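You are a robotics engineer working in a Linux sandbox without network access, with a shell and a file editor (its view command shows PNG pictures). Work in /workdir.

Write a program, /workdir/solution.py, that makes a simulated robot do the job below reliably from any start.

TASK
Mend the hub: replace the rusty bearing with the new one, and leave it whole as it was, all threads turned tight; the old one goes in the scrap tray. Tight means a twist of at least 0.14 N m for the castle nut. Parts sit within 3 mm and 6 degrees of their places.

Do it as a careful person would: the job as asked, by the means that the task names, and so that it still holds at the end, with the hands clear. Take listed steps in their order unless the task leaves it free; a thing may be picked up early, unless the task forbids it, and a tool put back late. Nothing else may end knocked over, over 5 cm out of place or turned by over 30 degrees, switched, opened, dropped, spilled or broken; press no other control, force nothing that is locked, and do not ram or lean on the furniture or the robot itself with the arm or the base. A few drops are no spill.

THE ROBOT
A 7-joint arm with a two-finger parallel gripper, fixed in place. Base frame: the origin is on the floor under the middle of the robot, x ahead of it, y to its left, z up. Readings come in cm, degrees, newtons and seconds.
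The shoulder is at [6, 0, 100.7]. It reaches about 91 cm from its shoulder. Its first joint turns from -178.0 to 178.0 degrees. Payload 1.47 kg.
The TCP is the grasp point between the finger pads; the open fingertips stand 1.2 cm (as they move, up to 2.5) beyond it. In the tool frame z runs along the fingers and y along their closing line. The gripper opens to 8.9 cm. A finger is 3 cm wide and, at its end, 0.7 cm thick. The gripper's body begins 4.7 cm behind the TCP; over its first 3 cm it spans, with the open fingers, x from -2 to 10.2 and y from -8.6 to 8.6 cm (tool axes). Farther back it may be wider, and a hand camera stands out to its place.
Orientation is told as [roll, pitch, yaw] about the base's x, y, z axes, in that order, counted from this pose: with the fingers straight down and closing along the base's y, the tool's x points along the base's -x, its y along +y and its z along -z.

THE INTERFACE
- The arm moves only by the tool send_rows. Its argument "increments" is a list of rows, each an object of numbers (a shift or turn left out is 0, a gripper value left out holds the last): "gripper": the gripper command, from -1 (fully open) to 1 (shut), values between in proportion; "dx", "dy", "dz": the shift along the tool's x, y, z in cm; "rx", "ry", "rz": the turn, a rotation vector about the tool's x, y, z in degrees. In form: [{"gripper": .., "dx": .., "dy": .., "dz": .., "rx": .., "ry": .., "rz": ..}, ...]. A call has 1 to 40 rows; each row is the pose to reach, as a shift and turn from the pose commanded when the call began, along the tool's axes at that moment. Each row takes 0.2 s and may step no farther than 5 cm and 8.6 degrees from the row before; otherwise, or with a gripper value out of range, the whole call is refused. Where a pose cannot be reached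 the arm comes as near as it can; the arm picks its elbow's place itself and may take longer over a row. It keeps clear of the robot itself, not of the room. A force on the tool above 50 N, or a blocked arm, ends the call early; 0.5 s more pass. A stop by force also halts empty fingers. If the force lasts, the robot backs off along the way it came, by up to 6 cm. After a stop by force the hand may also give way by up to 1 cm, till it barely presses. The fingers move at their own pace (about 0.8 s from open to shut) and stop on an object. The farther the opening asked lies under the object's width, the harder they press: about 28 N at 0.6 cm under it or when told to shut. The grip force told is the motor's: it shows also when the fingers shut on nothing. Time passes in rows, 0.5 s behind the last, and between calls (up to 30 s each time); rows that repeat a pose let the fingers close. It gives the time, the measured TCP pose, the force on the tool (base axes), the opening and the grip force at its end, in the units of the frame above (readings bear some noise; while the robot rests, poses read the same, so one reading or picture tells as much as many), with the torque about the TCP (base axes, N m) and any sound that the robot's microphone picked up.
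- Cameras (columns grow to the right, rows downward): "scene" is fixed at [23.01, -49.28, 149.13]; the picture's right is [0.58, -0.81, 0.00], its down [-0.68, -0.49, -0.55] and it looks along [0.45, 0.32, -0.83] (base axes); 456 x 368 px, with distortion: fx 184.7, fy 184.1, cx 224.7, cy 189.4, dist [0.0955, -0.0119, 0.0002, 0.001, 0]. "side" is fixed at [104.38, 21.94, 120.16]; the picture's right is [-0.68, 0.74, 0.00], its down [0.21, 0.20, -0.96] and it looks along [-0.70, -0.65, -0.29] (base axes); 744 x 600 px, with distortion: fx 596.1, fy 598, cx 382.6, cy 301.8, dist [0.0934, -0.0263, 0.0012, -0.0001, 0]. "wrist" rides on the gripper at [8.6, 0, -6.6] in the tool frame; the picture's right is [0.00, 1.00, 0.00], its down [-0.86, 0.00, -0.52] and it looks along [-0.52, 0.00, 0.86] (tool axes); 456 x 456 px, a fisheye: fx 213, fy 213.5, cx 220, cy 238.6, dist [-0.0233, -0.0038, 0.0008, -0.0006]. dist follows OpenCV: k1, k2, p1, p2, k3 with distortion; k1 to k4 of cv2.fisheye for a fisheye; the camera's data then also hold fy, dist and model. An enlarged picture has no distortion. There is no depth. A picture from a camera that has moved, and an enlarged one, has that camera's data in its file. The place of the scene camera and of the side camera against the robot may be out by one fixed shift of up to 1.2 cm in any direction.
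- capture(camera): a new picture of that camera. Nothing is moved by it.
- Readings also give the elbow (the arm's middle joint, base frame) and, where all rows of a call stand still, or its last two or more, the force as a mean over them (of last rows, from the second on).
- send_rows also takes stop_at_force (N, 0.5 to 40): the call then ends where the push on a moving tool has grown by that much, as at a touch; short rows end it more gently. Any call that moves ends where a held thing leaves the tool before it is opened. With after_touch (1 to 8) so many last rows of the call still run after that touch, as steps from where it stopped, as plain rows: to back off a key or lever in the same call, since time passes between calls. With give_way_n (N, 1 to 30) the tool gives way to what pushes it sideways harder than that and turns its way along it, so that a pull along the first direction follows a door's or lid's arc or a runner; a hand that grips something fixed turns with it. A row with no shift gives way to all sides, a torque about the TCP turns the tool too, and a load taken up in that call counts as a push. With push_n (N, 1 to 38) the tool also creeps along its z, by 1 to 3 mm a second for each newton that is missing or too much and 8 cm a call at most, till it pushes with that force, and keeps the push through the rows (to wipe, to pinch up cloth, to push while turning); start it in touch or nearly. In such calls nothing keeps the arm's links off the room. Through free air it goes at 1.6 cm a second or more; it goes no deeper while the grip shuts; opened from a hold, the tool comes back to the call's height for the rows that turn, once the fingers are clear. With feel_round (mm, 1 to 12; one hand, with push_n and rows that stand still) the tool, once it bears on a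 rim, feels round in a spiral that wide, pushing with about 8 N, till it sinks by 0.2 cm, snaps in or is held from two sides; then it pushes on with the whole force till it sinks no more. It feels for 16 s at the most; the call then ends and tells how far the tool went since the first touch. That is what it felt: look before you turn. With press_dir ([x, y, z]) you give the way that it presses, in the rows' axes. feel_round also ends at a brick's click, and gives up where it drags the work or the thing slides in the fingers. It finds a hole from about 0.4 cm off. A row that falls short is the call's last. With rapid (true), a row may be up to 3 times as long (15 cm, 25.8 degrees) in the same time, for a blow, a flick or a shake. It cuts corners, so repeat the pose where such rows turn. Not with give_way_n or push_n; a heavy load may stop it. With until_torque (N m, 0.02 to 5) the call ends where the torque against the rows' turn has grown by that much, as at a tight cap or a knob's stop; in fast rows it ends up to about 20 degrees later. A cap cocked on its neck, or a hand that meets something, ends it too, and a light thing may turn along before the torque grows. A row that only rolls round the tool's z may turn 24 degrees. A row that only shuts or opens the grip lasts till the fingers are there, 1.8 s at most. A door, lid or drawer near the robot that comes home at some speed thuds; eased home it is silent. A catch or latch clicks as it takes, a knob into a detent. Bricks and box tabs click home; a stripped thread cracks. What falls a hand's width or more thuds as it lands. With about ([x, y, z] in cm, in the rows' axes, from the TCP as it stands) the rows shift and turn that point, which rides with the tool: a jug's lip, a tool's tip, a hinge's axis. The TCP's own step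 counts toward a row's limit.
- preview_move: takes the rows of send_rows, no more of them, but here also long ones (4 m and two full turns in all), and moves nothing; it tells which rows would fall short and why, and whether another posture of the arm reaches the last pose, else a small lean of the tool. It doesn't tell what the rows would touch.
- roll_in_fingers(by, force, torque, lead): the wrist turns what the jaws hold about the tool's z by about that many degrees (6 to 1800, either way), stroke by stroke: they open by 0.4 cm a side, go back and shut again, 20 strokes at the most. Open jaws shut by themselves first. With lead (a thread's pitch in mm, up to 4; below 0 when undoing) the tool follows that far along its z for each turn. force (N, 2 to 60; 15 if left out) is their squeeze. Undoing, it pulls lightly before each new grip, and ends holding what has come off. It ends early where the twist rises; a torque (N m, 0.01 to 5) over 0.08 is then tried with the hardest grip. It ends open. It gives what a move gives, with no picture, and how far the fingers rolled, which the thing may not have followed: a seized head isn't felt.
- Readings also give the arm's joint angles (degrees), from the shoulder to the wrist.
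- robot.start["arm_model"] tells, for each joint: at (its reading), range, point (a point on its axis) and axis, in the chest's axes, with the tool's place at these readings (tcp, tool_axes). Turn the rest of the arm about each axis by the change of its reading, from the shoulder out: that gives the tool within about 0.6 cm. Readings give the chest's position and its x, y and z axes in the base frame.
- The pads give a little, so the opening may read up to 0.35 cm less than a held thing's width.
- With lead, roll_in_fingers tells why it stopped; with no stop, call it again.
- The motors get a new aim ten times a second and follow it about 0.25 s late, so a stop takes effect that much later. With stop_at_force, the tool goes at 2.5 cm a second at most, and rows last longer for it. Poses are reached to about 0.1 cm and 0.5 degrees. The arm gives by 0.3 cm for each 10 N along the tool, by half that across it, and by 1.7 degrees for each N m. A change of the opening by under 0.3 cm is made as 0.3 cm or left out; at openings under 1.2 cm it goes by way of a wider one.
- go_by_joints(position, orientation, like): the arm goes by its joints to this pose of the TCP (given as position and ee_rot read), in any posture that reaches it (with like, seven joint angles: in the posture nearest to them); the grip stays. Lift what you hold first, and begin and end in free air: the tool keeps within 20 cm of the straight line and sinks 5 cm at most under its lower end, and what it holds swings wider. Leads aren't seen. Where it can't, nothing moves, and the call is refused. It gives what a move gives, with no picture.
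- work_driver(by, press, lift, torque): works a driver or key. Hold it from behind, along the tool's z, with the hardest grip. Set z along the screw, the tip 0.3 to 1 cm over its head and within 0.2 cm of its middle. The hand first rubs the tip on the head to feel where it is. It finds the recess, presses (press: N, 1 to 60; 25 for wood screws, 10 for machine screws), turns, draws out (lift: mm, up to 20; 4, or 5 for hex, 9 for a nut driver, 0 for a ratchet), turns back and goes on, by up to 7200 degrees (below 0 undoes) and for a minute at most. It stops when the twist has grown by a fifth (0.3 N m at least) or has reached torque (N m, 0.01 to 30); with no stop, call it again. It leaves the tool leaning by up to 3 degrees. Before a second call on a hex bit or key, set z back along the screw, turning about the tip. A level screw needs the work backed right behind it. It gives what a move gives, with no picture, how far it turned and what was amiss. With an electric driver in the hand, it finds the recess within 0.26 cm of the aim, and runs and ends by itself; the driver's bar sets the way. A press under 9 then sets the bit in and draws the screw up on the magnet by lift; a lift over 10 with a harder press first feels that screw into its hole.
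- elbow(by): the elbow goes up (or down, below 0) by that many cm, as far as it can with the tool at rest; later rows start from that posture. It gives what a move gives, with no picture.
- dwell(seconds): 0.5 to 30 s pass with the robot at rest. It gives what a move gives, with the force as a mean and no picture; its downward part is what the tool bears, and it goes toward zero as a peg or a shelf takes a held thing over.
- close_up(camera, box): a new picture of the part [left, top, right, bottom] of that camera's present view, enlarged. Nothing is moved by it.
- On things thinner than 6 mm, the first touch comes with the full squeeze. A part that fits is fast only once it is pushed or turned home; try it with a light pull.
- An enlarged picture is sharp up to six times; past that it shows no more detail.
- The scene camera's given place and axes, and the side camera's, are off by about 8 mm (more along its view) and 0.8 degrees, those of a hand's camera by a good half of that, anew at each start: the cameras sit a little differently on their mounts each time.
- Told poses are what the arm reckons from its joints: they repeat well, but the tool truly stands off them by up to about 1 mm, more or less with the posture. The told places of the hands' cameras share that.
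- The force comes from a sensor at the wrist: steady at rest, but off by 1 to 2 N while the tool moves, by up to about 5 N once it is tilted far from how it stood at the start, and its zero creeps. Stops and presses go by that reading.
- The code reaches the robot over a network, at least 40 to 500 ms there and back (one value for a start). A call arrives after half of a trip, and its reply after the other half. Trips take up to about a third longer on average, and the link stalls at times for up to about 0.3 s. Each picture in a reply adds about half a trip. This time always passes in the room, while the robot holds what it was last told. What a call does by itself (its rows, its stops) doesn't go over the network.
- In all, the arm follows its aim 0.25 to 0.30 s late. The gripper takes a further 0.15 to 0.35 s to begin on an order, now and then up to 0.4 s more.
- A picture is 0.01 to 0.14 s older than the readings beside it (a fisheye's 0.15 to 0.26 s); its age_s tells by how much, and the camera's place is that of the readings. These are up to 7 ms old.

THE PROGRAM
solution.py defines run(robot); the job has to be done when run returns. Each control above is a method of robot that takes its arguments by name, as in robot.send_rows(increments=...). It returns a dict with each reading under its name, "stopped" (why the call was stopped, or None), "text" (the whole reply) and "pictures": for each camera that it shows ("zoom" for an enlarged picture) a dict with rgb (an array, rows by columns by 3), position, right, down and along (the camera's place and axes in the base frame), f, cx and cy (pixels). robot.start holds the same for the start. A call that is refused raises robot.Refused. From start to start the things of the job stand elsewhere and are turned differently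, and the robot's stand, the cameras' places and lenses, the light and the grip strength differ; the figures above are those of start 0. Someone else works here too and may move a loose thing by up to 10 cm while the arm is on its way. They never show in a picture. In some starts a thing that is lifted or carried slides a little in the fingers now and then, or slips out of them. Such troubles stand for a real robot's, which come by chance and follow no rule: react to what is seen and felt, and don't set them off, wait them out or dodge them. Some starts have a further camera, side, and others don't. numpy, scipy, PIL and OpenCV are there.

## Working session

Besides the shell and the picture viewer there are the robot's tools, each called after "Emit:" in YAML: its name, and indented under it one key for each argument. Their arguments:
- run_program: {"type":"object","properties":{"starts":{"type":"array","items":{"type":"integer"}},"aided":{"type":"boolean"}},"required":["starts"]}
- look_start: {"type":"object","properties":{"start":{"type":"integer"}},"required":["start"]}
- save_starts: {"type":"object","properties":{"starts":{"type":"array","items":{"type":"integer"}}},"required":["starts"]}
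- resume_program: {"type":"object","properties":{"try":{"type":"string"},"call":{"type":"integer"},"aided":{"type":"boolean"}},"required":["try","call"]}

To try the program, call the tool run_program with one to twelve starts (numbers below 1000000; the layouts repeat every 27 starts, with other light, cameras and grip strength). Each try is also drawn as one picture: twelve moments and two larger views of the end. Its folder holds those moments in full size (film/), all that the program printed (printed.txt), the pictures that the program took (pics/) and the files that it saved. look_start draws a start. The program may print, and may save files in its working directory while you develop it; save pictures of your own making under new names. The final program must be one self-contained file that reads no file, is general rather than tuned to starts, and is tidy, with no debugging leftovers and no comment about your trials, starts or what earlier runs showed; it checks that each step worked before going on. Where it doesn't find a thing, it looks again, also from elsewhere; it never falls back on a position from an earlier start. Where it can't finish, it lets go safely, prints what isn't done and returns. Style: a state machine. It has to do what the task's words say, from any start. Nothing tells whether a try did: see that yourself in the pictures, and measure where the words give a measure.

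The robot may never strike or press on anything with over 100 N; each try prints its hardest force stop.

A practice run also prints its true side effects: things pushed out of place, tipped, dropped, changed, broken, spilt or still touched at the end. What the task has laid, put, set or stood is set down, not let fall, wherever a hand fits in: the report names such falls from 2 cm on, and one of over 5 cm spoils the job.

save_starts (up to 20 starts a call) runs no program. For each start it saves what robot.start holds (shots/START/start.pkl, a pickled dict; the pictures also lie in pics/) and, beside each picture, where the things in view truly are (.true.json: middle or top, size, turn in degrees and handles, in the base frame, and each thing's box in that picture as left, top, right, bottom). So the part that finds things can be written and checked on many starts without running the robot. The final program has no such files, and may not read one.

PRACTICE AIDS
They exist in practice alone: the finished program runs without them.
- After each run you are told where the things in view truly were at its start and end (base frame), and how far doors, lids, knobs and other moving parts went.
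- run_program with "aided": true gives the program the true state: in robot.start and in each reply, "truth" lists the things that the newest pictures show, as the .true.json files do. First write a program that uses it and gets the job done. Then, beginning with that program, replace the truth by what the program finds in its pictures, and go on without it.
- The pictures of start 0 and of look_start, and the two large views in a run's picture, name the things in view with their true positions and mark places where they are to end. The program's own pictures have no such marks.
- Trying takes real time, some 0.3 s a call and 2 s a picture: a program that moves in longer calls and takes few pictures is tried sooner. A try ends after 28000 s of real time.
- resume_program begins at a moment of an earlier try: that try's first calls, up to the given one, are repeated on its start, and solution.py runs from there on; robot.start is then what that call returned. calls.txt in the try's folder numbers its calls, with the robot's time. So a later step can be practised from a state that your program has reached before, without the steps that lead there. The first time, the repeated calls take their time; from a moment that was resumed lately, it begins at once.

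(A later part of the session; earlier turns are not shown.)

```bash
cd /workdir; cat src/d_bench.py src/e_arm.py
```

```text
# ------------------------------------------------------------------- parts

LEAST_TILT, MOST_TILT = -12.0, 58.0     # of the hand near the bench


@dataclasses.dataclass(eq=False)
class Part:
    """A loose part, how it is gripped and what is known of it."""

    name: str
    shape: Shape
    colour: str
    seat: float             # height of its underside over the bench when it is mounted
    width: float            # opening of the fingers that hold it
    grip_height: float      # height of the fingertips over its underside; below 0 they feel for what it lies on
    least_score: float      # a fit below this is something else
    period: float = 0.0     # it looks the same after this turn; 0 for a round part
    phase: float = 0.0      # heading, from its yaw, that suits the fingers
    lies: tuple = (0, 25, 55, 90, 120, 155, 180)    # tilts about which it may come to rest
    spares: tuple = (1.6, 0.8)      # how much wider than it the fingers may open
    makeshift: tuple = (0, 25, 45)  # tilts of the hand that will do to move it elsewhere
    touch: float = 3.0      # force that tells that it has been set down
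    pose: Pose = None
    last_seen: np.ndarray = None

    def middle(self, pose):
        return pose.point(self.shape.height / 2 * UP)

    def lowest(self, pose):
        return float(pose.point(self.shape.hull)[:, 2].min())

    def resting(self, tilt, place, heading=0.0, spin=0.0):
        """Its pose when it lies on a place, spun about its axis and with its top tilted toward the heading."""
        pose = Pose(np.zeros(3), turn(heading * UP) @ turn([0, tilt, 0]) @ turn(spin * UP))
        return Pose(place - at_height(self.middle(pose), self.lowest(pose)), pose.axes)

    def upright(self, pose):
        return pose.tilt < 45

    def on_side(self, pose):
        return not self.upright(pose) and pose.tilt < 135

    def grip_width(self, pose, heading):
        return float(np.ptp(pose.point(self.shape.hull) @ toward(heading + 90))) if self.on_side(pose) else self.width

    def grip_pose(self, pose, heading, tilt):
        """Where the hand takes it: by the pads' corner if the hand is or will be slanted."""
        axes, middle = attitude(heading, tilt), self.middle(pose)
        s, c = axes[2, 0], -axes[2, 2]
        offset = -min(1.05, 0.6 * self.shape.radius) if tilt > 20 or not self.upright(pose) else 0.0
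        tips = middle[2] - self.shape.height / 2 + (self.grip_height if self.upright(pose) else 0.2)
        if self.on_side(pose):
            tips = self.lowest(pose) + 0.2
        depth = fingertip(self.grip_width(pose, heading)) + (tips - middle[2] + offset * s + 1.5 * abs(s)) / c
        return middle - axes @ [offset, 0, depth], axes

    def ways(self, ahead, tilt):
        """Headings and tilts of the hand at which it can be taken, each with what speaks against it."""
        pose = self.pose
        if self.on_side(pose):
            crown = heading_of(pose.axes[:, 2])
            return ([(crown, LEAST_TILT, 0), (crown + 180, MOST_TILT - 4, 0.8)]
                    + [(crown + a, t, 2) for a in range(0, 360, 90) for t in self.makeshift])
        headings = (pose.yaw + self.phase if self.period else ahead) + np.arange(0, 360, self.period or 15)
        wanted = tilt if self.upright(pose) else LEAST_TILT
        askew = 4 * np.abs([toward(h + 90) @ pose.axes[:, 2] for h in headings])
        return [(h, t, a + 2 * (t != wanted)) for h, a in zip(headings, askew) for t in {wanted, *self.makeshift}]


class Hub(Part):
    """It is taken by its nose; when it has fallen over, by the boss under its flange."""

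    def upright(self, pose):
        return pose.tilt < 70

    def grip_width(self, pose, heading):
        return self.width if self.upright(pose) else 2 * BOSS_RADIUS

    def grip_pose(self, pose, heading, tilt):
        if self.upright(pose):
            return super().grip_pose(pose, heading, tilt)
        axes = attitude(heading, tilt)
        slant, _, ahead = pose.axes[:, 2] @ axes
        offset = 1.9 * slant
        depth = fingertip(2 * BOSS_RADIUS) + (0.15 + 1.5 * abs(slant) - offset * slant) / ahead
        return pose.point(BOSS_HEIGHT * UP) - axes @ [offset, 0, depth], axes

    def ways(self, ahead, tilt):
        if not self.on_side(self.pose):
            return super().ways(ahead, tilt)
        least = max(LEAST_TILT, round(115 - self.pose.tilt))
        return [(heading_of(self.pose.axes[:, 2]), t, (t - least) / 8) for t in np.arange(least, MOST_TILT, 12)]


# ------------------------------------------------------------- bench model

class Bench:
    """How high things stand around the spindle, seen from above."""

    CELL = 0.5
    MARGINS = (0.0, 0.5, 1.0, 1.5)

    def __init__(self, foot):
        self.z = foot[2]
        self.foot = foot
        self.points = grid(foot, 44, self.CELL)
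        self.clutter = np.zeros(self.points.shape[:2], np.float32)
        self.tray = None

    def cells(self, points):
        index = np.round((points[..., :2] - self.points[0, 0, :2]) / self.CELL).astype(int)
        index = np.clip(index, 0, len(self.clutter) - 1)
        return index[..., 0], index[..., 1]

    def distances(self, middle):
        return np.linalg.norm(self.points[..., :2] - middle[:2], axis=-1)

    def carve(self, views, bench_rgb):
        """A place is free from that height on where some view shows bare bench through it."""
        masks = [colour_mask(view, 'thing', bench_rgb) for view in views]
        filled = np.ones(self.clutter.shape, bool)
        self.clutter[:] = 0
        for height in (0.3, *range(1, 10), *range(10, 30, 2)):
            points = self.points[filled][None] + height * UP
            free = sum(view.shows(points) & (view.sample(mask, points) < 0.5) for view, mask in zip(views, masks))
            filled[filled] = free[0] == 0
            self.clutter[filled] = height + 0.7
            if not filled.any():
                break
        self.clutter = cv2.morphologyEx(self.clutter, cv2.MORPH_CLOSE, disc(1.0, self.CELL))
        self.clutter[(self.distances(self.foot) <= PLATE_REACH) & (self.clutter > 0)] = PLATE_HEIGHT
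        self.clutter[self.distances(self.foot) <= BLOCK_REACH] = BLOCK_HEIGHT

    def in_tray(self, points, margin=0.0):
        return np.all(np.abs(self.tray.local(points)[..., :2]) <= TRAY_SIZE / 2 + margin, axis=-1)

    def forget(self, where):
        """Take something that is known by its shape out of the clutter."""
        self.clutter[where & (self.distances(self.foot) > PLATE_REACH - 0.5)] = 0

    def heights(self, placed):
        """The clutter with the tray and these (shape, pose) pairs standing on it."""
        heights = self.clutter.copy()
        if self.tray:
            heights[self.in_tray(self.points, 0.1)] = TRAY_RIM
            heights[self.in_tray(self.points, -0.5)] = TRAY_FLOOR
        for shape, pose in placed:
            for middle, radius in shape.discs:
                top = pose.point(middle)[2] - self.z + radius * math.sin(math.radians(pose.tilt))
                covered = self.distances(pose.point(middle)) <= radius + 0.1
                heights[covered] = np.maximum(heights[covered], top)
        return heights

    def grown(self, placed):
        """The heights, widened by each of the margins."""
        heights = self.heights(placed)
        return [cv2.dilate(heights, disc(margin, self.CELL)) for margin in self.MARGINS]

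    def underside(self, position, axes, opening):
        """How low the hand hangs over each place."""
        points = position + hand_points(round(opening, 1)) @ axes.T
        lowest = np.full(self.clutter.shape, 99, np.float32)
        np.minimum.at(lowest, self.cells(points), points[:, 2] - self.z)
        return lowest

    def room(self, grown, position, axes, opening):
        """The widest margin that the hand keeps from everything; below 0, the more so the more it is in the way."""
        lowest = self.underside(position, axes, opening)
        overlaps = [np.maximum(heights - lowest, 0)[heights > 0].sum() for heights in grown]
        kept = [margin for margin, overlap in zip(self.MARGINS, overlaps) if overlap == 0]
        return max(kept, default=-1 - math.log1p(overlaps[0]))


# --------------------------------------------------------------------- arm

FULL_OPENING = 8.9
CAMERA_PLACE = np.array([8.6, 0.0, -6.6])
USUAL_POSTURES = ([-25, 0, 100, 0, 60, 0], [-25, 0, 130, 0, 60, 0], [0, 0, 100, 0, 60, 0])  # joints 2 to 7
NEAREST, FARTHEST = 33.0, 67.0  # distances from the shoulder between which the hand works freely


class Trouble(Exception):
    """A step did not work."""


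class OutOfReach(Trouble):
    """The arm fell short of a pose."""


class Slipped(Trouble):
    """The held part has left the fingers."""


class Arm:
    """Moves in the base frame, and pictures from the wrist."""

    def __init__(self, robot):
        self.robot = robot
        self.shoulder = np.add(robot.start['chest position'], robot.start['arm_model']['point'][1])
        self.opening = FULL_OPENING
        self.held_width = None
        self.mount_error = np.zeros(6)
        self.note(robot.start, resync=True)
        self.first_view = self.wide_view()

    def note(self, reply, resync=False):
        """Take in a reply; with resync, later moves count from where the tool is."""
        self.reply, self.settled = reply, False
        self.hand = (np.array(reply['position']), axes_of(reply['ee_rot']), reply['grip_width'])
        if resync:
            self.position, self.axes = self.hand[:2]

    @property
    def frame(self):
        return Pose(*self.hand[:2])

    @property
    def joints(self):
        return self.reply['joint angles']

    def way_to(self, position, axes):
        """Shift and turn in the tool's axes; a roll goes the way that the last joint allows."""
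        spin = Rotation.from_matrix(self.axes.T @ axes).as_rotvec(degrees=True)
        angle = np.linalg.norm(spin)
        if abs(spin[2]) > max(0.95 * angle, 90) and abs(self.joints[6] + spin[2]) > 180:
            spin *= 1 - 360 / angle
        return self.axes.T @ (position - self.position), spin

    def row(self, shift, spin):
        values = [1 - 2 * self.opening / FULL_OPENING, *shift, *spin]
        return dict(zip(('gripper', 'dx', 'dy', 'dz', 'rx', 'ry', 'rz'), map(float, values)))

    def can_reach(self, poses):
        rows = [self.row(*self.way_to(*pose)) for pose in poses]
        try:
            return 'fall short' not in self.robot.preview_move(increments=rows)['text']
        except self.robot.Refused:
            return False

    def send(self, steps, guard=None):
        """Send a row for each (shift, spin). With a guard, a push of that force ends them: tells if one did."""
        rows = [self.row(*step) for step in steps]
        reply = self.robot.send_rows(increments=rows, **({'stop_at_force': guard} if guard else {}))
        short = 'out of reach' in reply['text']
        self.position, self.axes = self.position + self.axes @ steps[-1][0], self.axes @ turn(steps[-1][1])
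        self.note(reply, resync=short or bool(reply['stopped']))
        if self.held_width and ('left the tool' in reply['text'] or self.hand[2] < self.held_width - 0.55):
            raise Slipped('the part slipped out of the fingers')
        if short:
            raise OutOfReach('a pose is out of reach')
        if reply['stopped'] and not (guard and 'as much as was asked' in reply['text']):
            raise Trouble(f'the arm was stopped: {reply["stopped"]}')
        return bool(reply['stopped'])

    def move(self, position=None, axes=None, step=4.5, guard=None, rest=1):
        """Go straight to a pose; tells if the guard ended the move."""
        position = self.position if position is None else position
        axes = self.axes if axes is None else axes
        shift, spin = self.way_to(position, axes)
        count = max(np.linalg.norm(shift) / step, np.linalg.norm(spin) / 8, 0.1)
        count = math.ceil(count if guard else count * math.pi / 2)
        if count + rest > 40:
            half_way = (self.position + position) / 2, self.axes @ turn(spin / 2)
            return self.move(*half_way, step, guard, 0) or self.move(position, axes, step, guard, rest)
        shares = np.arange(1, count + 1) / count
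        if not guard:
            shares = (1 - np.cos(shares * math.pi)) / 2
        return self.send([(share * shift, share * spin) for share in [*shares, *[1.0] * rest]], guard)

    def follow(self, poses):
        """Pass through poses that lie close together, a row for each."""
        for first in range(0, len(poses), 30):
            self.send([self.way_to(*pose) for pose in poses[first:first + 30]])

    def trim(self):
        """Take out what the last move missed its aim by."""
        position, axes = self.position, self.axes
        for _ in range(3):
            if np.linalg.norm(self.hand[0] - position) < 0.05:
                break
            self.note(self.reply, resync=True)
            self.move(position, axes, rest=3)

    def sink(self, z, guard, slow=1.0):
        """Go straight down to a height, the last stretch slowly; tells if a touch ended it."""
        if self.position[2] > z + slow and self.move(at_height(self.position, z + slow), step=0.5, guard=guard + 1):
            return True
        return slow > 0 and self.move(at_height(self.position, z), step=0.15, guard=guard)

    def set_opening(self, opening):
        self.opening = float(np.clip(opening, 0, FULL_OPENING))
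        self.move(rest=2)

    def pose_at(self, joints):
        """The tool's pose at these joint angles."""
        model = self.robot.start['arm_model']
        link = Pose(self.robot.start['chest position'])
        for angle, at, point, axis in zip(joints, model['at'], model['point'], model['axis']):
            swing = turn((angle - at) * unit(np.array(axis)))
            link = Pose(link.point(point - swing @ point), link.axes @ swing)
        return link.point(model['tcp']), link.axes @ np.transpose(model['tool_axes'])

    def swing(self, position, axes, like=None):
        """Go by the joints; tells if the robot found a way."""
        posture = {} if like is None else {'like': like.tolist()}
        try:
            reply = self.robot.go_by_joints(position=position.tolist(), orientation=ee_rot_of(axes), **posture)
        except self.robot.Refused:
            return False
        self.note(reply, resync=True)
        return True

    def go_by_joints(self, position, axes):
        """Go to a pose in free air, with the elbow up and the wrist unwound; by stages if the arm is wound up."""
        postures = [np.array([heading_of(position - self.shoulder), *posture]) for posture in USUAL_POSTURES]
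        for stages_left in (4, 3, 2, 1):
            if any(self.swing(position, axes, posture) for posture in postures):
                return
            self.note(self.robot.elbow(by=30), resync=True)
            stage = self.joints + (postures[0] - self.joints) / stages_left
            self.swing(*self.pose_at(stage), stage)
        if not any(self.swing(position, axes, posture) for posture in (*postures, None)):
            raise OutOfReach('the arm finds no way to its goal')

    def roll(self, calls=5, **how):
        """Turn what lies between the fingers until the robot gives a reason to stop; returns its words."""
        for _ in range(calls):
            self.note(self.robot.roll_in_fingers(**how), resync=True)
            if 'stopped:' in self.reply['text']:
                return self.reply['text'].split('stopped:')[1].strip()
        return 'it turns on and on'

    def settle(self):
        """Let the arm come to rest: a picture is a little older than the readings beside it."""
        if not self.settled:
            self.note(self.robot.dwell(seconds=0.6))
            self.settled = True

    def wide_view(self):
        self.settle()
        return View(self.robot.capture(camera='wrist')['pictures']['wrist'], self.hand, self.mount_error)

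    def close_view(self, point, half):
        """An enlarged picture of what lies within half of the point."""
        self.settle()
        first = self.first_view
        point = Pose(*first.hand[:2]).point(self.frame.local(point))
        side, down, _ = (freedom[:3] for freedom in across(first, point, half, 0))
        corners = first.project(point + np.array([side, -side, down, -down]))
        size = np.array(first.rgb.shape[1::-1])
        reach = np.clip(np.ptp(corners, axis=0).max() / 2, size[0] / 12, size[0] / 3.5)
        middle = np.clip(corners.mean(0), reach, size - reach)
        box = [int(v) for v in (*(middle - reach), *(middle + reach))]
        return View(self.robot.close_up(camera='wrist', box=box)['pictures']['zoom'], self.hand, self.mount_error)
```

```bash
cd /workdir; cat src/f_site.py
```

```text
# ----------------------------------------------------------------- looking

USUAL_BENCH_HEIGHT = 74.0
HUB_SEAT = 3.4
TRAVEL_HEIGHT = 18.0
LOOK_HEIGHT = 34.0

# Poses about the hub: (turn, tilt, back, aside, height).
CALIBRATION_POSES = ((0, 20, 25, 0, 34), (0, 50, 22, 0, 26), (65, 20, 12, -13, 27), (0, 30, 10, 0, 22),
                     (0, 0, 8.6, 0, 24), (-65, 20, 12, 13, 27))
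SURVEY_POSES = ((-50, 20, 18, 20, 28), (0, 10, 25, 0, 30), (50, 20, 18, -20, 28), (0, 20, 8, 0, 30))
FURTHER_POSES = ((-30, 0, 6, 24, 24), (0, 0, 30, 16, 24), (0, 0, 30, -16, 24), (30, 0, 6, -24, 24))


class Site:
    """What the robot knows of the bench, and the looking that keeps it up to date."""

    def __init__(self, arm):
        self.arm = arm
        self.cap = Part('dust cap', CAP, 'steel', 9.3, 5.48, 1.1, 0.28)
        self.nut = Part('castle nut', NUT, 'black', 11.45, 2.4, 0.3, 0.14, period=60, phase=30)
        self.lock_washer = Part('toothed washer', LOCK_WASHER, 'blue', 11.2, 3.1, -0.3, 0.25, period=30,
                                lies=(0, 25), spares=(0.6,), makeshift=(0, 25))
        self.washer = Part('spindle washer', WASHER, 'brass', 10.9, 3.84, -0.2, 0.25, lies=(0, 25), makeshift=(0, 25))
        self.outer_bearing = Part('outer bearing', OUTER_BEARING, 'steel', 9.2, 3.9, 0.9, 0.3)
        self.hub = Hub('hub', HUB, 'green', HUB_SEAT, 5.47, 3.0, 0.22, period=90,
                       lies=(0, 20, 40, 70, 110, 131, 155, 180), makeshift=(0, 25), touch=7.0)
        self.old_bearing = Part('rusty bearing', BEARING, 'rust', 3.4, 4.45, 0.15, 0.2)
        self.new_bearing = Part('new bearing', BEARING, 'steel', 3.4, 4.45, 0.15, 0.33)
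        self.parts = [self.cap, self.nut, self.lock_washer, self.washer, self.outer_bearing, self.hub,
                      self.old_bearing, self.new_bearing]
        self.bench = None
        self.bench_rgb = None
        self.heading = None
        self.views = []
        self.first_views = []   # of the bench before anything was moved
        self.axis_sightings = collections.defaultdict(list)     # by the tilt of the hand

    # -- what is known

    def on_spindle(self, part):
        return part.pose is not None and part.pose.tilt < 45 and apart(part.pose.origin, self.bench.foot) < 0.6

    def above_seat(self, part):
        return part.pose.origin[2] - self.bench.z - part.seat

    def seated(self, part):
        return self.on_spindle(part) and -0.5 < self.above_seat(part) < 0.35

    def seat_pose(self, part, yaw=0.0):
        return Pose(self.bench.foot + part.seat * UP, turn(yaw * UP))

    def placed(self, but=None):
        """Shapes and poses of what is known; a part is left out with all that shares its axis."""
        placed = [(SPINDLE, Pose(self.bench.foot))] + [(p.shape, p.pose) for p in self.parts if p.pose and p is not but]
        if self.hub.pose:
            placed.append((RIDERS, self.hub.pose))
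        return [item for item in placed if not (but and but.pose and apart(item[1].origin, but.pose.origin) < 0.6)]

    # -- getting about

    def travel(self, position, axes):
        """Go up to where nothing is in the way, across, and down again with care."""
        arm, safe = self.arm, self.bench.z + TRAVEL_HEIGHT
        if apart(arm.position, position) > 1.0 or np.linalg.norm(arm.way_to(position, axes)[1]) > 10:
            if arm.position[2] < safe - 0.1:
                arm.move(at_height(arm.position, safe), step=2.5)
            arm.move(at_height(position, max(position[2], safe)), axes)
        else:
            arm.move(at_height(position, max(position[2], arm.position[2])), axes)
        if arm.position[2] > position[2] + 0.1 and arm.sink(position[2], guard=6, slow=0):
            raise Trouble('something is in the way')

    def pose_about(self, point, turned, tilt, back, aside, height):
        position = point - back * toward(self.heading) + aside * toward(self.heading + 90)
        return at_height(position, self.bench.z + height), attitude(self.heading + turned, tilt)

    def tour(self, poses):
        """Go to each of these poses about the hub that the arm can reach."""
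        for about in poses:
            pose = self.pose_about(self.bench.foot, *about)
            if apart(pose[0], self.arm.shoulder) > NEAREST and self.arm.can_reach([pose]):
                self.travel(*pose)
                yield pose

    def go_home(self):
        """Stand back from the hub with the elbow up and the wrist unwound."""
        arm, home = self.arm, self.pose_about(self.bench.foot, *CALIBRATION_POSES[0])
        self.travel(at_height(arm.position, max(arm.position[2], self.bench.z + TRAVEL_HEIGHT)), arm.axes)
        with contextlib.suppress(OutOfReach):
            self.travel(home[0], arm.axes)
        arm.go_by_joints(*home)

    def straighten_arm(self):
        if max(abs(self.arm.joints[2]), abs(self.arm.joints[4])) > 45:
            self.go_home()

    # -- the hub, the camera and the bench

    def hub_guesses(self):
        """Green patches in the pictures at hand, then in pictures from all round."""
        arm = self.arm
        views = [View(p) for name, p in arm.robot.start['pictures'].items() if name != 'wrist'] + [arm.first_view]
        yield from self.green_patches(views)
        for heading in (0, -45, -90, -135, 45, 90, 135):
            arm.go_by_joints(at_height(arm.shoulder + 38 * toward(heading), USUAL_BENCH_HEIGHT + 38),
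                             attitude(heading, 35))
            yield from self.green_patches([arm.wide_view()])

    def green_patches(self, views):
        points = grid(at_height(self.arm.shoulder, USUAL_BENCH_HEIGHT + HUB_SEAT + FLANGE_TOP), 80, 1.0)
        share = sum(colour_share([v], 'green', np.median(v.rgb[v.rgb.max(2) > 25], 0), points) for v in views)
        found = patches(share / len(views), points, HUB.radius, 0.12)
        return [point for point, _ in found if 30 < apart(point, self.arm.shoulder) < 76][:2]

    def find_hub(self):
        arm = self.arm
        for guess in self.hub_guesses():
            azimuth = heading_of(guess - arm.shoulder)
            arm.go_by_joints(at_height(guess - 22 * toward(azimuth), USUAL_BENCH_HEIGHT + LOOK_HEIGHT),
                             attitude(azimuth, 35))
            for flange in self.green_patches([arm.wide_view()]):
                view = arm.close_view(flange, 11)
                pose = self.fit_capped_hub([view], Pose(flange - FLANGE_TOP * UP), across(view, flange, 2.0, 3.0))
                pose = fit_turned([view], HUB, pose, level(0.1), self.hub.period, [(CAP, self.cap_on(pose))])
                if pose.score > self.hub.least_score:
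                    return self.set_hub(pose)
        raise Trouble('the hub was not found')

    def cap_on(self, hub_pose):
        return Pose(hub_pose.origin + (self.cap.seat - HUB_SEAT) * UP)

    def fit_capped_hub(self, views, pose, freedoms):
        for _ in range(2):
            pose = fit(views, HUB, pose, freedoms, [(CAP, self.cap_on(pose))])
            freedoms = 0.4 * np.array(freedoms)
        return pose

    def set_hub(self, pose):
        azimuth = heading_of(pose.origin - self.arm.shoulder)
        self.heading = azimuth + wrap(pose.yaw - azimuth, 90)
        self.bench = Bench(pose.origin - HUB_SEAT * UP)
        self.hub.pose = self.seat_pose(self.hub, self.heading)
        self.cap.pose = self.seat_pose(self.cap)
        for part in self.parts:
            part.last_seen = self.bench.foot

    def calibrate(self):
        """Learn how the wrist camera sits on its mount from views of the flange from all sides."""
        arm, hub = self.arm, self.hub.pose
        flange = hub.point(FLANGE_TOP * UP)
        arm.mount_error = np.zeros(6)
        close, sightings, self.views = [], [], []
        for _ in self.tour(CALIBRATION_POSES):
            view = arm.close_view(flange, 9)
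            pose = self.fit_capped_hub([view], hub, across(view, flange, 1.5, 1.2) + spins(3 * UP))
            if pose.score > self.hub.least_score:
                close.append(view)
                sightings.append(pose.point(FLANGE_TOP * UP))
            self.views.append(arm.wide_view())
        error, flange, miss = mount_error(close, sightings)
        if len(close) < 5 or miss > 0.12:
            raise Trouble('the views of the hub do not agree')
        arm.mount_error = error
        for view in close + self.views:
            view.remount(error)
        pose = self.fit_capped_hub(close, Pose(flange - FLANGE_TOP * UP, hub.axes), spins(3 * UP))
        self.set_hub(pose)

    def survey(self, poses=SURVEY_POSES, keep=False):
        """Look over the bench and map what stands on it."""
        bench = self.bench
        self.views = self.views if keep else []
        self.views += [self.arm.wide_view() for _ in self.tour(poses)]
        near = grid(bench.foot - 10 * toward(self.heading), 20, 2.0)
        self.bench_rgb = np.median(np.vstack([v.sample(v.rgb, near)[v.shows(near)] for v in self.views]), 0)
        bench.carve(self.views, self.bench_rgb)
        self.see_tray(self.views)
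        for part in self.parts:
            if part.pose:
                self.note(part, part.pose)

    def see_tray(self, views):
        """Find the red tray in these views; tells if they show it whole."""
        bench = self.bench
        share = colour_share(views, 'red', self.bench_rgb, bench.points + 0.8 * TRAY_RIM * UP)
        red = cv2.morphologyEx((share > 0.6).astype(np.uint8), cv2.MORPH_OPEN, disc(0.5, bench.CELL))
        count, labels = cv2.connectedComponents(red)
        for label in range(1, count):
            middle, size, angle = cv2.minAreaRect(bench.points[labels == label][:, :2].astype(np.float32))
            if np.all(np.abs(sorted(size, reverse=True) - TRAY_SIZE) < 2.2):
                bench.tray = Pose([*middle, bench.z], turn((angle + 90 * (size[0] < size[1])) * UP))
                bench.forget(bench.in_tray(bench.points, 1.5))
                return True
        return False

    def see_tray_again(self):
        """Make sure of the tray's place."""
        for pose in itertools.islice(self.viewpoints(self.bench.tray.origin - 4 * toward(self.heading)), 2):
            self.travel(*pose)
            if self.see_tray([self.arm.wide_view()]):
                return
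        self.survey()
        if not self.see_tray(self.views):
            raise Trouble('the scrap tray was not found')

    def see_axis(self, tilt=0.0):
        """Measure the spindle's axis from above, with the hand as it will work there."""
        arm, bench = self.arm, self.bench
        back = max((attitude(0, tilt) @ CAMERA_PLACE)[0], 6.5)
        self.straighten_arm()
        self.travel(*self.pose_about(bench.foot, 0, tilt, back, 0, TRAVEL_HEIGHT))
        view = arm.close_view(bench.foot + SPINDLE.height * UP, 2.5)
        pose = fit([view], SPINDLE, Pose(bench.foot), level(0.2))
        if pose.score < 0.2:
            raise Trouble('the spindle cannot be made out')
        self.axis_sightings[tilt].append(pose.origin)
        bench.foot = np.median(self.axis_sightings[tilt], axis=0)

    # -- the parts

    def note(self, part, pose):
        part.pose, part.last_seen = pose, pose.origin
        self.bench.forget(self.bench.distances(part.middle(pose)) <= part.shape.radius + 1.5)

    def recognise(self, part, pose, views):
        """Take a fitted pose for the part's if the edges and the colour bear it out; tells if they do."""
        part.pose = None
        twin = any(p.pose and p.shape is part.shape and apart(p.pose.origin, pose.origin) < 1 for p in self.parts)
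        if twin or pose.score < part.least_score:
            return False
        mirroring = part.colour == 'steel' and pose.score > 1.5 * part.least_score
        shares = [colour_share([v], part.colour, self.bench_rgb, silhouette(v, part.shape, pose)).mean() for v in views]
        if mirroring or min(shares) > 0.25:
            self.note(part, pose)
        return part.pose is not None

    def look(self, part, guess, reach=0.8):
        """Look at the place where the part should be; tells if it is there."""
        view = self.arm.close_view(part.middle(guess), part.shape.radius + reach + 1)
        part.pose, period = guess, part.period
        if not self.on_spindle(part):
            freedoms, others = level(reach), self.placed(but=part)
            if 12 < guess.tilt < 168:
                freedoms, period = freedoms + spins(8 * UP), 0
        elif part in (self.cap, self.hub):
            freedoms, others = level(0.2) + slides(reach * UP), []
        else:
            spindle = Pose(self.bench.foot)
            if part.shape is not BEARING:   # the tip in the same picture is the better measure of the axis
                spindle = fit([view], SPINDLE, spindle, level(0.35))
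            guess = Pose(at_height(spindle.origin, guess.origin[2]), guess.axes)
            reach *= min(1.0, apart(view.eye, guess.origin) / 6)    # straight from above, height does not show
            freedoms, others = slides(0.15 * view.hand[1][:, 1], reach * UP), [(SPINDLE, spindle)]
        return self.recognise(part, fit_turned([view], part.shape, guess, freedoms, period, others), [view])

    def viewpoints(self, point):
        """Free poses from which a place is seen, each from another side."""
        grown = self.bench.grown(self.placed())
        for turned, tilt, back in ((0, 0, -2), (80, 0, -2), (-80, 0, -2), (0, 35, 14), (60, 35, 14), (-60, 35, 14),
                                   (0, 55, 25), (0, -10, -6)):
            heading = self.heading + turned
            pose = at_height(point - back * toward(heading), self.bench.z + TRAVEL_HEIGHT), attitude(heading, tilt)
            if (apart(pose[0], self.arm.shoulder) > NEAREST and self.bench.room(grown, *pose, FULL_OPENING) >= 1
                    and self.arm.can_reach([pose])):
                yield pose

    def look_from_above(self, part, guess):
        """Go and look at the place where the part should be, from a second side too if need be."""
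        for pose in itertools.islice(self.viewpoints(part.middle(guess)), 2):
            self.travel(*pose)
            if self.look(part, guess):
                return True
        return False

    def examine(self, part, place):
        """Look at a place from two sides; tells if the part lies there, whichever way."""
        views = []
        for pose in itertools.islice(self.viewpoints(place), 2):
            self.travel(*pose)
            views.append(self.arm.close_view(place + part.shape.height / 2 * UP, part.shape.radius + 3))
        if not views:
            return False
        others, rough = self.placed(), []
        for tilt in part.lies:
            headings = range(0, 360, 20 if 45 < tilt < 135 else 45) if tilt % 180 else range(0, int(part.period) or 1, 15)
            freedoms = level(1.5) + slides(0.5 * UP) + spins(8 * UP)
            spun = {0, part.period / 2} if tilt % 180 else {0}
            poses = (part.resting(tilt, place, heading, spin) for heading in headings for spin in spun)
            rough.append(best_of(fit(views, part.shape, pose, freedoms, others) for pose in poses))
        for reach in (0.5, 0.2):
            freedoms = level(reach) + slides(reach * UP) + spins(*(25 * reach * np.eye(3)))
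            rough = [fit(views, part.shape, pose, freedoms, others) for pose in rough]
        return self.recognise(part, best_of(rough), views)

    def ground(self):
        """The places on which a dropped part may lie."""
        bench = self.bench
        points = bench.points + np.minimum(bench.heights([]), TRAY_FLOOR)[..., None] * UP
        if self.hub.pose:
            points[bench.distances(self.hub.pose.origin) < HUB.radius, 2] = self.hub.pose.origin[2] + FLANGE_TOP
        return points

    def likely_places(self, part, colour):
        """Where the survey shows a new patch of the part's size in this colour, the most likely first."""
        bench, points = self.bench, self.ground()
        now, before = (colour_share(views, colour, self.bench_rgb, points + part.shape.height / 2 * UP)
                       for views in (self.views, self.first_views))
        known = [p for p in self.parts if p.pose and p is not self.hub]
        places = [(point, strength - apart(point, part.last_seen) / 150) for point, strength in
                  patches(now * (1 - 0.7 * before), points, part.shape.radius, 0.15)
                  if apart(point, bench.foot) > 2 and bench.clutter[bench.cells(point)] < 8 + 2 * part.shape.radius
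                  and all(apart(point, p.pose.origin) > p.shape.radius for p in known)]
        return [point for point, _ in sorted(places, key=lambda place: -place[1])]

    def search(self, part):
        """Find a part wherever it lies: on the spindle, on the hub, in the tray or on the bench."""
        part.pose = None
        if apart(part.last_seen, self.bench.foot) < 4:
            if self.look_from_above(part, self.seat_pose(part).moved(np.r_[0.3 * UP, 0, 0, 0])):
                return
        elif self.examine(part, self.ground()[self.bench.cells(part.last_seen)]):
            return
        self.survey()
        self.comb(part)

    def comb(self, part):
        """Examine the places that the survey suggests; failing those, survey further out."""
        tried = []
        for further, colour in ((False, part.colour), (True, part.colour), (False, 'thing')):
            if further:
                self.survey(FURTHER_POSES, keep=True)
            fresh = [p for p in self.likely_places(part, colour) if all(apart(p, t) > 1.5 for t in tried)]
            for place in fresh[:4]:
                tried.append(place)
                if self.examine(part, place):
                    return
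        raise Trouble(f'the {part.name} was not found')
```

```bash
cd /workdir; cat src/g_hands.py
```

```text
# ---------------------------------------------------------------- handling

FOOT_TILT = 52.0        # only a slanted hand gets down to the spindle's foot
CLEARANCE = 1.5         # between a carried part and what it passes over
LEAST_OBSTACLE = 3.5    # a carried part clears this height anywhere
SQUEEZE = 0.8           # the opening asked lies this far under the part's width
MOUNT_STAGES = (13.6, 10.6, 8.0, 5.9, 4.7)
WASHER_STAGES = (8.0, 5.9)  # the hub's heights just before the spindle's tip meets its washers

Way = collections.namedtuple('Way', 'heading tilt spare')


class Hands:
    """Takes parts, carries them and sets them down."""

    def __init__(self, arm, site):
        self.arm, self.site = arm, site
        self.held = None
        self.grasp = None       # the held part's pose in the tool's frame
        self.failed_ways = []

    # -- taking

    def ways(self, part, tilt):
        """The ways to take the part; on the spindle there is only one."""
        site = self.site
        if not site.on_spindle(part):
            return part.ways(site.heading, tilt)
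        heading = min((way[0] for way in part.ways(site.heading, 0)), key=lambda h: abs(wrap(h - site.heading)))
        return [(heading, FOOT_TILT if part.shape is BEARING else 0, 0)]

    def choose_way(self, part, tilt):
        site, bench = self.site, self.site.bench
        grown = bench.grown(site.placed(but=part))
        rated = []
        for heading, slant, drawback in self.ways(part, tilt):
            position, axes = part.grip_pose(part.pose, heading, slant)
            drawback += abs(wrap(heading - site.heading)) / 150 * (1 + max(slant, 0) / 25)
            drawback += 3 * sum(apart(position, p) < 1 and np.allclose(axes, a, atol=0.3) for p, a in self.failed_ways)
            for spare in part.spares:
                room = bench.room(grown, position, axes, part.grip_width(part.pose, heading) + spare)
                rated.append((drawback - room - 0.7 * spare, Way(heading, slant, spare), position, axes))
        unreachable = set()
        for _, way, position, axes in sorted(rated, key=lambda rating: rating[0])[:60]:
            if way[:2] not in unreachable and self.reachable(position, axes):
                return way
            unreachable.add(way[:2])
        raise Trouble(f'the {part.name} is out of reach')

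    def reachable(self, position, axes):
        return self.arm.can_reach([(at_height(position, self.site.bench.z + TRAVEL_HEIGHT), axes), (position, axes)])

    def hover(self, position):
        return at_height(position, min(position[2] + 7, self.site.bench.z + TRAVEL_HEIGHT))

    def aim_at(self, part, tilt):
        """Hover over the part until a look bears out the way in which it is to be taken."""
        arm, site = self.arm, self.site
        if part.pose is None:
            site.search(part)
        if site.on_spindle(part) and part is not site.cap:
            site.see_axis(FOOT_TILT if part.shape is BEARING else 0.0)
        way = self.choose_way(part, tilt)
        for _ in range(4):
            position, axes = part.grip_pose(part.pose, *way[:2])
            arm.opening = min(part.grip_width(part.pose, way.heading) + way.spare, FULL_OPENING)
            site.travel(self.hover(position), axes)
            if site.look(part, part.pose):
                headings = (heading for heading, _, _ in self.ways(part, tilt))
                way = way._replace(heading=min(headings, key=lambda heading: abs(wrap(heading - way.heading))))
            else:
                site.search(part)
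                way = self.choose_way(part, tilt)
            position, axes = part.grip_pose(part.pose, *way[:2])
            if apart(position, arm.position) < 0.9 and np.allclose(axes, arm.axes, atol=0.12):
                return way
        raise Trouble(f'the {part.name} does not stay where it is seen')

    def straddle(self, part, tilt=0.0):
        """Bring the open fingers round the part; returns the width at which they will meet it."""
        arm = self.arm
        way = self.aim_at(part, tilt)
        position, axes = part.grip_pose(part.pose, *way[:2])
        width = part.grip_width(part.pose, way.heading)
        arm.opening = min(width + way.spare, FULL_OPENING)
        arm.move(at_height(position, arm.position[2]), axes)
        arm.trim()
        if not arm.sink(position[2], guard=3):
            arm.trim()
        elif arm.position[2] < position[2] + 0.45 - min(part.grip_height, 0):
            arm.move(arm.position + (0.03 + (fingertip(width) - fingertip(arm.opening)) * -axes[2, 2]) * UP)
        else:
            self.failed_ways.append((position, axes))
            raise Trouble(f'the fingers were stopped above the {part.name}')
        return width

    def pick(self, part, tilt=0.0):
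        """Take the part, unscrewing it if it is the nut on its thread, and lift it clear."""
        arm, site = self.arm, self.site
        width = self.straddle(part, tilt)
        if part is site.nut and site.on_spindle(part):
            grasp = part.resting(0, np.zeros(3), part.phase)
            grasp = Pose([0, 0, arm.frame.local(part.pose.origin)[2]], attitude(0).T @ grasp.axes)
            reason = arm.roll(by=-1800, force=30, torque=0.5, lead=-THREAD_PITCH)
            if 'still held' not in reason:
                raise Trouble(f'the {part.name} did not come off: {reason}')
        else:
            grasp = Pose(arm.frame.local(part.pose.origin), arm.frame.axes.T @ part.pose.axes)
        arm.set_opening(width - SQUEEZE)
        if abs(arm.hand[2] - width) > 0.45:
            self.failed_ways.append((arm.position, arm.axes))
            raise Trouble(f'the fingers did not close on the {part.name}')
        self.held, self.grasp, arm.held_width, part.pose = part, self.squared(part, grasp), arm.hand[2], None
        self.lift()

    @staticmethod
    def squared(part, grasp):
        """The grasp after the closing pads have centred the part and squared it up."""
        axis = grasp.axes[:, 2]
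        square = unit(axis * ([1, 0, 1] if abs(axis[1]) < 0.7 else [0, 1, 0]))
        axes = turn(np.degrees(np.cross(axis, square))) @ grasp.axes
        return Pose(part.middle(grasp) * [1, 0, 1] - part.shape.height / 2 * axes[:, 2], axes)

    def fetch(self, part, tilt=0.0):
        """Get the part into the hand upright and at this tilt, setting it down in between as often as that takes."""
        for _ in range(6):
            self.pick(part, tilt or 0.0)
            upright = (attitude(0, self.levelling_tilt()) @ self.grasp.axes)[2, 2] > 0.99
            if upright and (tilt is None or abs(self.levelling_tilt() - tilt) < 5):
                return
            self.park(tilt or 0.0)
        raise Trouble(f'the {part.name} cannot be set upright')

    # -- holding

    def held_pose(self):
        frame = self.arm.frame
        return Pose(frame.point(self.grasp.origin), frame.axes @ self.grasp.axes)

    def check_grasp(self):
        """See how the part sits in the fingers now, most often as before or lower; returns the view."""
        part, guess, frame = self.held, self.held_pose(), self.arm.frame
        x, y, z = frame.axes.T
        view = self.arm.close_view(part.middle(guess), part.shape.radius + 1.5)
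        small = slides(0.08 * y) + (spins(4 * guess.axes[:, 2]) if part.period else [])
        others = [(SPINDLE, Pose(self.site.bench.foot))]
        best = fit([view], part.shape, guess, slides(0.8 * UP) + small, others)
        for reach, swing, gain in ((0.3, 0, 1.03), (1.5, 0, 1.03), (0.4, 8, 1.12)):
            pose = fit([view], part.shape, best, slides(reach * x, reach * z) + spins(swing * y) + small, others)
            if pose.score > best.score * (1.25 if part is self.site.nut else gain):
                best = pose
        if best.score >= part.least_score:
            self.grasp = Pose(frame.local(best.origin), frame.axes.T @ best.axes)
        return view

    def passing_heights(self, poses):
        """For each pose, the lowest height of the TCP at which hand and held part clear what is below."""
        bench = self.site.bench
        tops = bench.z + CLEARANCE + np.clip(bench.grown(self.site.placed())[-1], LEAST_OBSTACLE, SPINDLE.height)
        load = self.grasp.point(np.vstack([self.held.shape.hull, np.zeros(3)]))
        body = np.vstack([hand_points(round(self.arm.held_width, 1)), load])
        return np.array([(tops[bench.cells(position + body @ axes.T)] - body @ axes[2]).max()
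                         for position, axes in poses])

    def lift(self):
        """Raise the held part until it is clear of its surroundings."""
        arm = self.arm
        for _ in range(3):
            height = self.passing_heights([(arm.position, arm.axes)])[0]
            if height < arm.position[2] + 0.25:
                break
            arm.move(at_height(arm.position, height), step=2.0)
            self.check_grasp()

    def carry(self, position, axes):
        """Take the held part to above a pose, slowly and no higher than need be: a slip then does little harm."""
        arm = self.arm
        shift, spin = arm.way_to(at_height(position, arm.position[2]), axes)
        shares = np.linspace(0, 1, math.ceil(max(np.linalg.norm(shift), np.linalg.norm(spin) / 5)) + 2)
        poses = [(arm.position + arm.axes @ (share * shift), arm.axes @ turn(share * spin)) for share in shares]
        heights = self.passing_heights(poses)
        heights[0] = max(heights[0], arm.position[2])
        heights = np.minimum(np.maximum.accumulate(heights), np.maximum.accumulate(heights[::-1])[::-1])
        steps = np.arange(len(poses))
        heights = (heights - 1.5 * np.maximum(np.abs(steps[:, None] - steps) - 1, 0)).max(1)
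        if heights[0] > arm.position[2] + 0.5:
            arm.move(at_height(arm.position, heights[0]), step=2.0)
        arm.follow([(at_height(position, height), axes) for (position, axes), height in zip(poses, heights)])

    def levelling_tilt(self, least=LEAST_TILT, most=MOST_TILT):
        """The tilt of the hand that brings the held part nearest to upright; its present one if that will do."""
        best = max(np.arange(least, most + 0.1, 0.5), key=lambda t: (attitude(0, t) @ self.grasp.axes)[2, 2])
        present = round(math.degrees(math.asin(self.arm.axes[2, 0])))
        return present if abs(best - present) < 2 and least <= present <= most else best

    def hand_pose(self, place, heading, tilt):
        """Where the hand is when the held part stands on the place."""
        axes = attitude(heading, tilt)
        pose = Pose(axes @ self.grasp.origin, axes @ self.grasp.axes)
        return place - at_height(self.held.middle(pose), self.held.lowest(pose)), axes

    # -- setting down

    def descend(self, place, heading, stages, tilts=(LEAST_TILT, MOST_TILT)):
        """Lower the held part onto a place, aiming anew at each stage's height; tells how far above it touched."""
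        arm, bench, part = self.arm, self.site.bench, self.held

        def aim(point):
            return self.hand_pose(point, heading, self.levelling_tilt(*tilts))

        self.carry(*aim(place))
        for stage in stages:
            if arm.sink(aim(at_height(place, bench.z + stage))[0][2], part.touch, slow=1.2):
                break
            place = self.see_through_bore(self.check_grasp(), place)
            arm.move(*aim(at_height(place - self.washers_offset(place, stage), bench.z + stage)))
            arm.trim()
        else:
            arm.sink(aim(place)[0][2] - 0.8, part.touch, slow=2.0)
        self.check_grasp()
        return part.lowest(self.held_pose()) - place[2]

    def release(self):
        """Open the fingers and draw them off; returns the pose in which the part was left."""
        arm, part, pose = self.arm, self.held, self.held_pose()
        opening, arm.held_width, self.held = arm.held_width + 1.4, None, None
        part.last_seen = pose.origin
        arm.set_opening(opening)
        if pose.tilt > 12:  # it may fall toward the hand
            arm.move(arm.position - 2 * part.shape.radius * arm.axes[:, 2], step=1.0)
        arm.move(self.hover(arm.position), step=2.0)
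        return pose

    def free_spots(self, part):
        """Bare places for the part, the best first: near the hub, and out of the slanted hand's way."""
        site, bench = self.site, self.site.bench
        taken = bench.heights(site.placed(but=part)) > 0
        goals = [site.seat_pose(site.new_bearing), site.new_bearing.pose, bench.tray]
        for goal in filter(None, goals if part is not site.new_bearing else []):
            pose = site.new_bearing.grip_pose(Pose(goal.origin), site.heading, FOOT_TILT)
            taken |= bench.underside(*pose, 6.5) < part.shape.height + 2.5
        if part is not site.hub and site.on_spindle(site.hub):
            for spot in self.free_spots(site.hub)[:1]:
                taken |= bench.distances(spot) < HUB.radius + 1
        clear = cv2.distanceTransform((~taken).astype(np.uint8), cv2.DIST_L2, 5) * bench.CELL - part.shape.radius
        reach = bench.distances(self.arm.shoulder)
        cost = bench.distances(bench.foot) - 5 * np.minimum(clear, 3.5)
        cost[(clear < 0.5) | (reach < NEAREST + 3) | (reach > FARTHEST) | (bench.distances(bench.foot) > 38)] = np.inf
        spots = []
        while np.isfinite(cost.min()) and len(spots) < 40:
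            spots.append(bench.points[np.unravel_index(np.argmin(cost), cost.shape)])
            cost[bench.distances(spots[-1]) < 3] = np.inf
        return spots

    def choose_place(self, places, tilts):
        """The first place and heading with room for the hand at these tilts, else the roomiest."""
        site, part = self.site, self.held
        grown = site.bench.grown(site.placed())
        rated = []
        for rank, place in enumerate(places):
            for turned in (0, 30, -30, 60, -60, 90, -90) if max(tilts) > 20 else (0,):
                heading = site.heading + turned
                poses = [self.hand_pose(place, heading, tilts[0])]
                poses += [part.grip_pose(Pose(place), heading, tilt) for tilt in tilts[1:]]
                room = min(site.bench.room(grown, *pose, part.width + 1.6) for pose in poses)
                rated.append((rank / 30 + abs(turned) / 150 - room, place, heading, poses))
        for _ in range(2):
            for _, place, heading, poses in sorted(rated, key=lambda rating: rating[0])[:40]:
                if all(self.reachable(*pose) for pose in poses):
                    return place, heading
            self.untwist()
        raise Trouble(f'there is no place for the {part.name}')

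    def set_down(self, places, next_tilt=0.0):
        """Set the held part on one of the places, as near upright as the hand can turn it, and look at it."""
        site, part = self.site, self.held
        place, heading = self.choose_place(places, (self.levelling_tilt(), next_tilt))
        if self.descend(place, heading, [place[2] - site.bench.z + 3.5]) > 1.3:
            site.bench.clutter[site.bench.distances(place) < part.shape.radius + 1] = TRAY_RIM
            raise Trouble(f'something is under the {part.name}')
        pose = self.release()
        if pose.tilt < 12:
            site.look(part, Pose(at_height(pose.origin, place[2]), turn(pose.yaw * UP)))
        site.straighten_arm()

    def park(self, next_tilt=0.0):
        self.set_down(self.free_spots(self.held), next_tilt)

    def see_through_bore(self, view, place):
        """The place, moved onto the spindle's tip if that shows clearly through the held bearing."""
        bench = self.site.bench
        if self.held is not self.site.new_bearing or apart(place, bench.foot) > 1:
            return place
        pose = fit([view], SPINDLE, Pose(at_height(place, bench.z)), level(0.4), [(BEARING, self.held_pose())])
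        return at_height(pose.origin, place[2]) if pose.score > 0.45 else place

    def washers_offset(self, place, stage):
        """How far the washers that ride in the held hub lie off its axis, when they are next to be threaded."""
        site, hub = self.site, self.held_pose()
        if self.held is not site.hub or stage not in WASHER_STAGES or apart(place, site.bench.foot) > 1:
            return 0
        view = self.arm.close_view(hub.point(RIDERS.height * UP), 2.8)
        seen = []
        for part in (site.washer, site.lock_washer):
            guess = Pose(hub.point((part.seat - HUB_SEAT) * UP), hub.axes)
            pose = fit_turned([view], part.shape, guess, level(0.25), part.period)
            if pose.score >= part.least_score:
                seen.append(pose.origin - site.hub.middle(hub))
        return FLAT * np.mean(seen, axis=0) if seen else 0

    def untwist(self):
        """Put the arm in its usual posture, unless it holds the hub, whose loose washers must stay level."""
        if self.held is not self.site.hub:
            self.site.go_home()

    def mount(self, axis, rest):
        """Lower the held part on this axis until it comes to rest at this height, and keep hold of it."""
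        site, part = self.site, self.held
        place, heading, tilts = at_height(axis, site.bench.z + rest), site.heading, (LEAST_TILT, MOST_TILT)
        if part is site.hub:
            heading += wrap(heading_of(self.arm.axes[:, 0]) - self.held_pose().yaw, part.period)
        elif part is site.nut:
            tilts = (0, 0)
        elif part.shape is BEARING:
            tilts = (FOOT_TILT - 3, MOST_TILT)
        if not self.reachable(*self.hand_pose(place, heading, self.levelling_tilt(*tilts))):
            self.untwist()
        stages = [stage for stage in MOUNT_STAGES if stage > rest + 0.6]
        for _ in range(2):
            if self.descend(place, heading, stages, tilts) < 0.5:
                return
            self.lift()
        raise Trouble(f'the {part.name} does not go down on the spindle')

    def lose(self):
        """Note that the held part is gone."""
        self.held.last_seen = self.held_pose().origin
        self.held = self.arm.held_width = None

    def let_go(self):
        """Leave the hand empty, open and clear of everything."""
        arm = self.arm
        if self.held:
            try:
                self.lift()
                self.park()
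            except Slipped:
                self.lose()
            except (Trouble, arm.robot.Refused):
                if self.held:
                    arm.sink(self.site.bench.z, self.held.touch)
                    self.release()
        arm.set_opening(arm.hand[2] + 1.2)
        arm.move(at_height(arm.position, max(arm.position[2], self.site.bench.z + TRAVEL_HEIGHT)), step=2.0)
```

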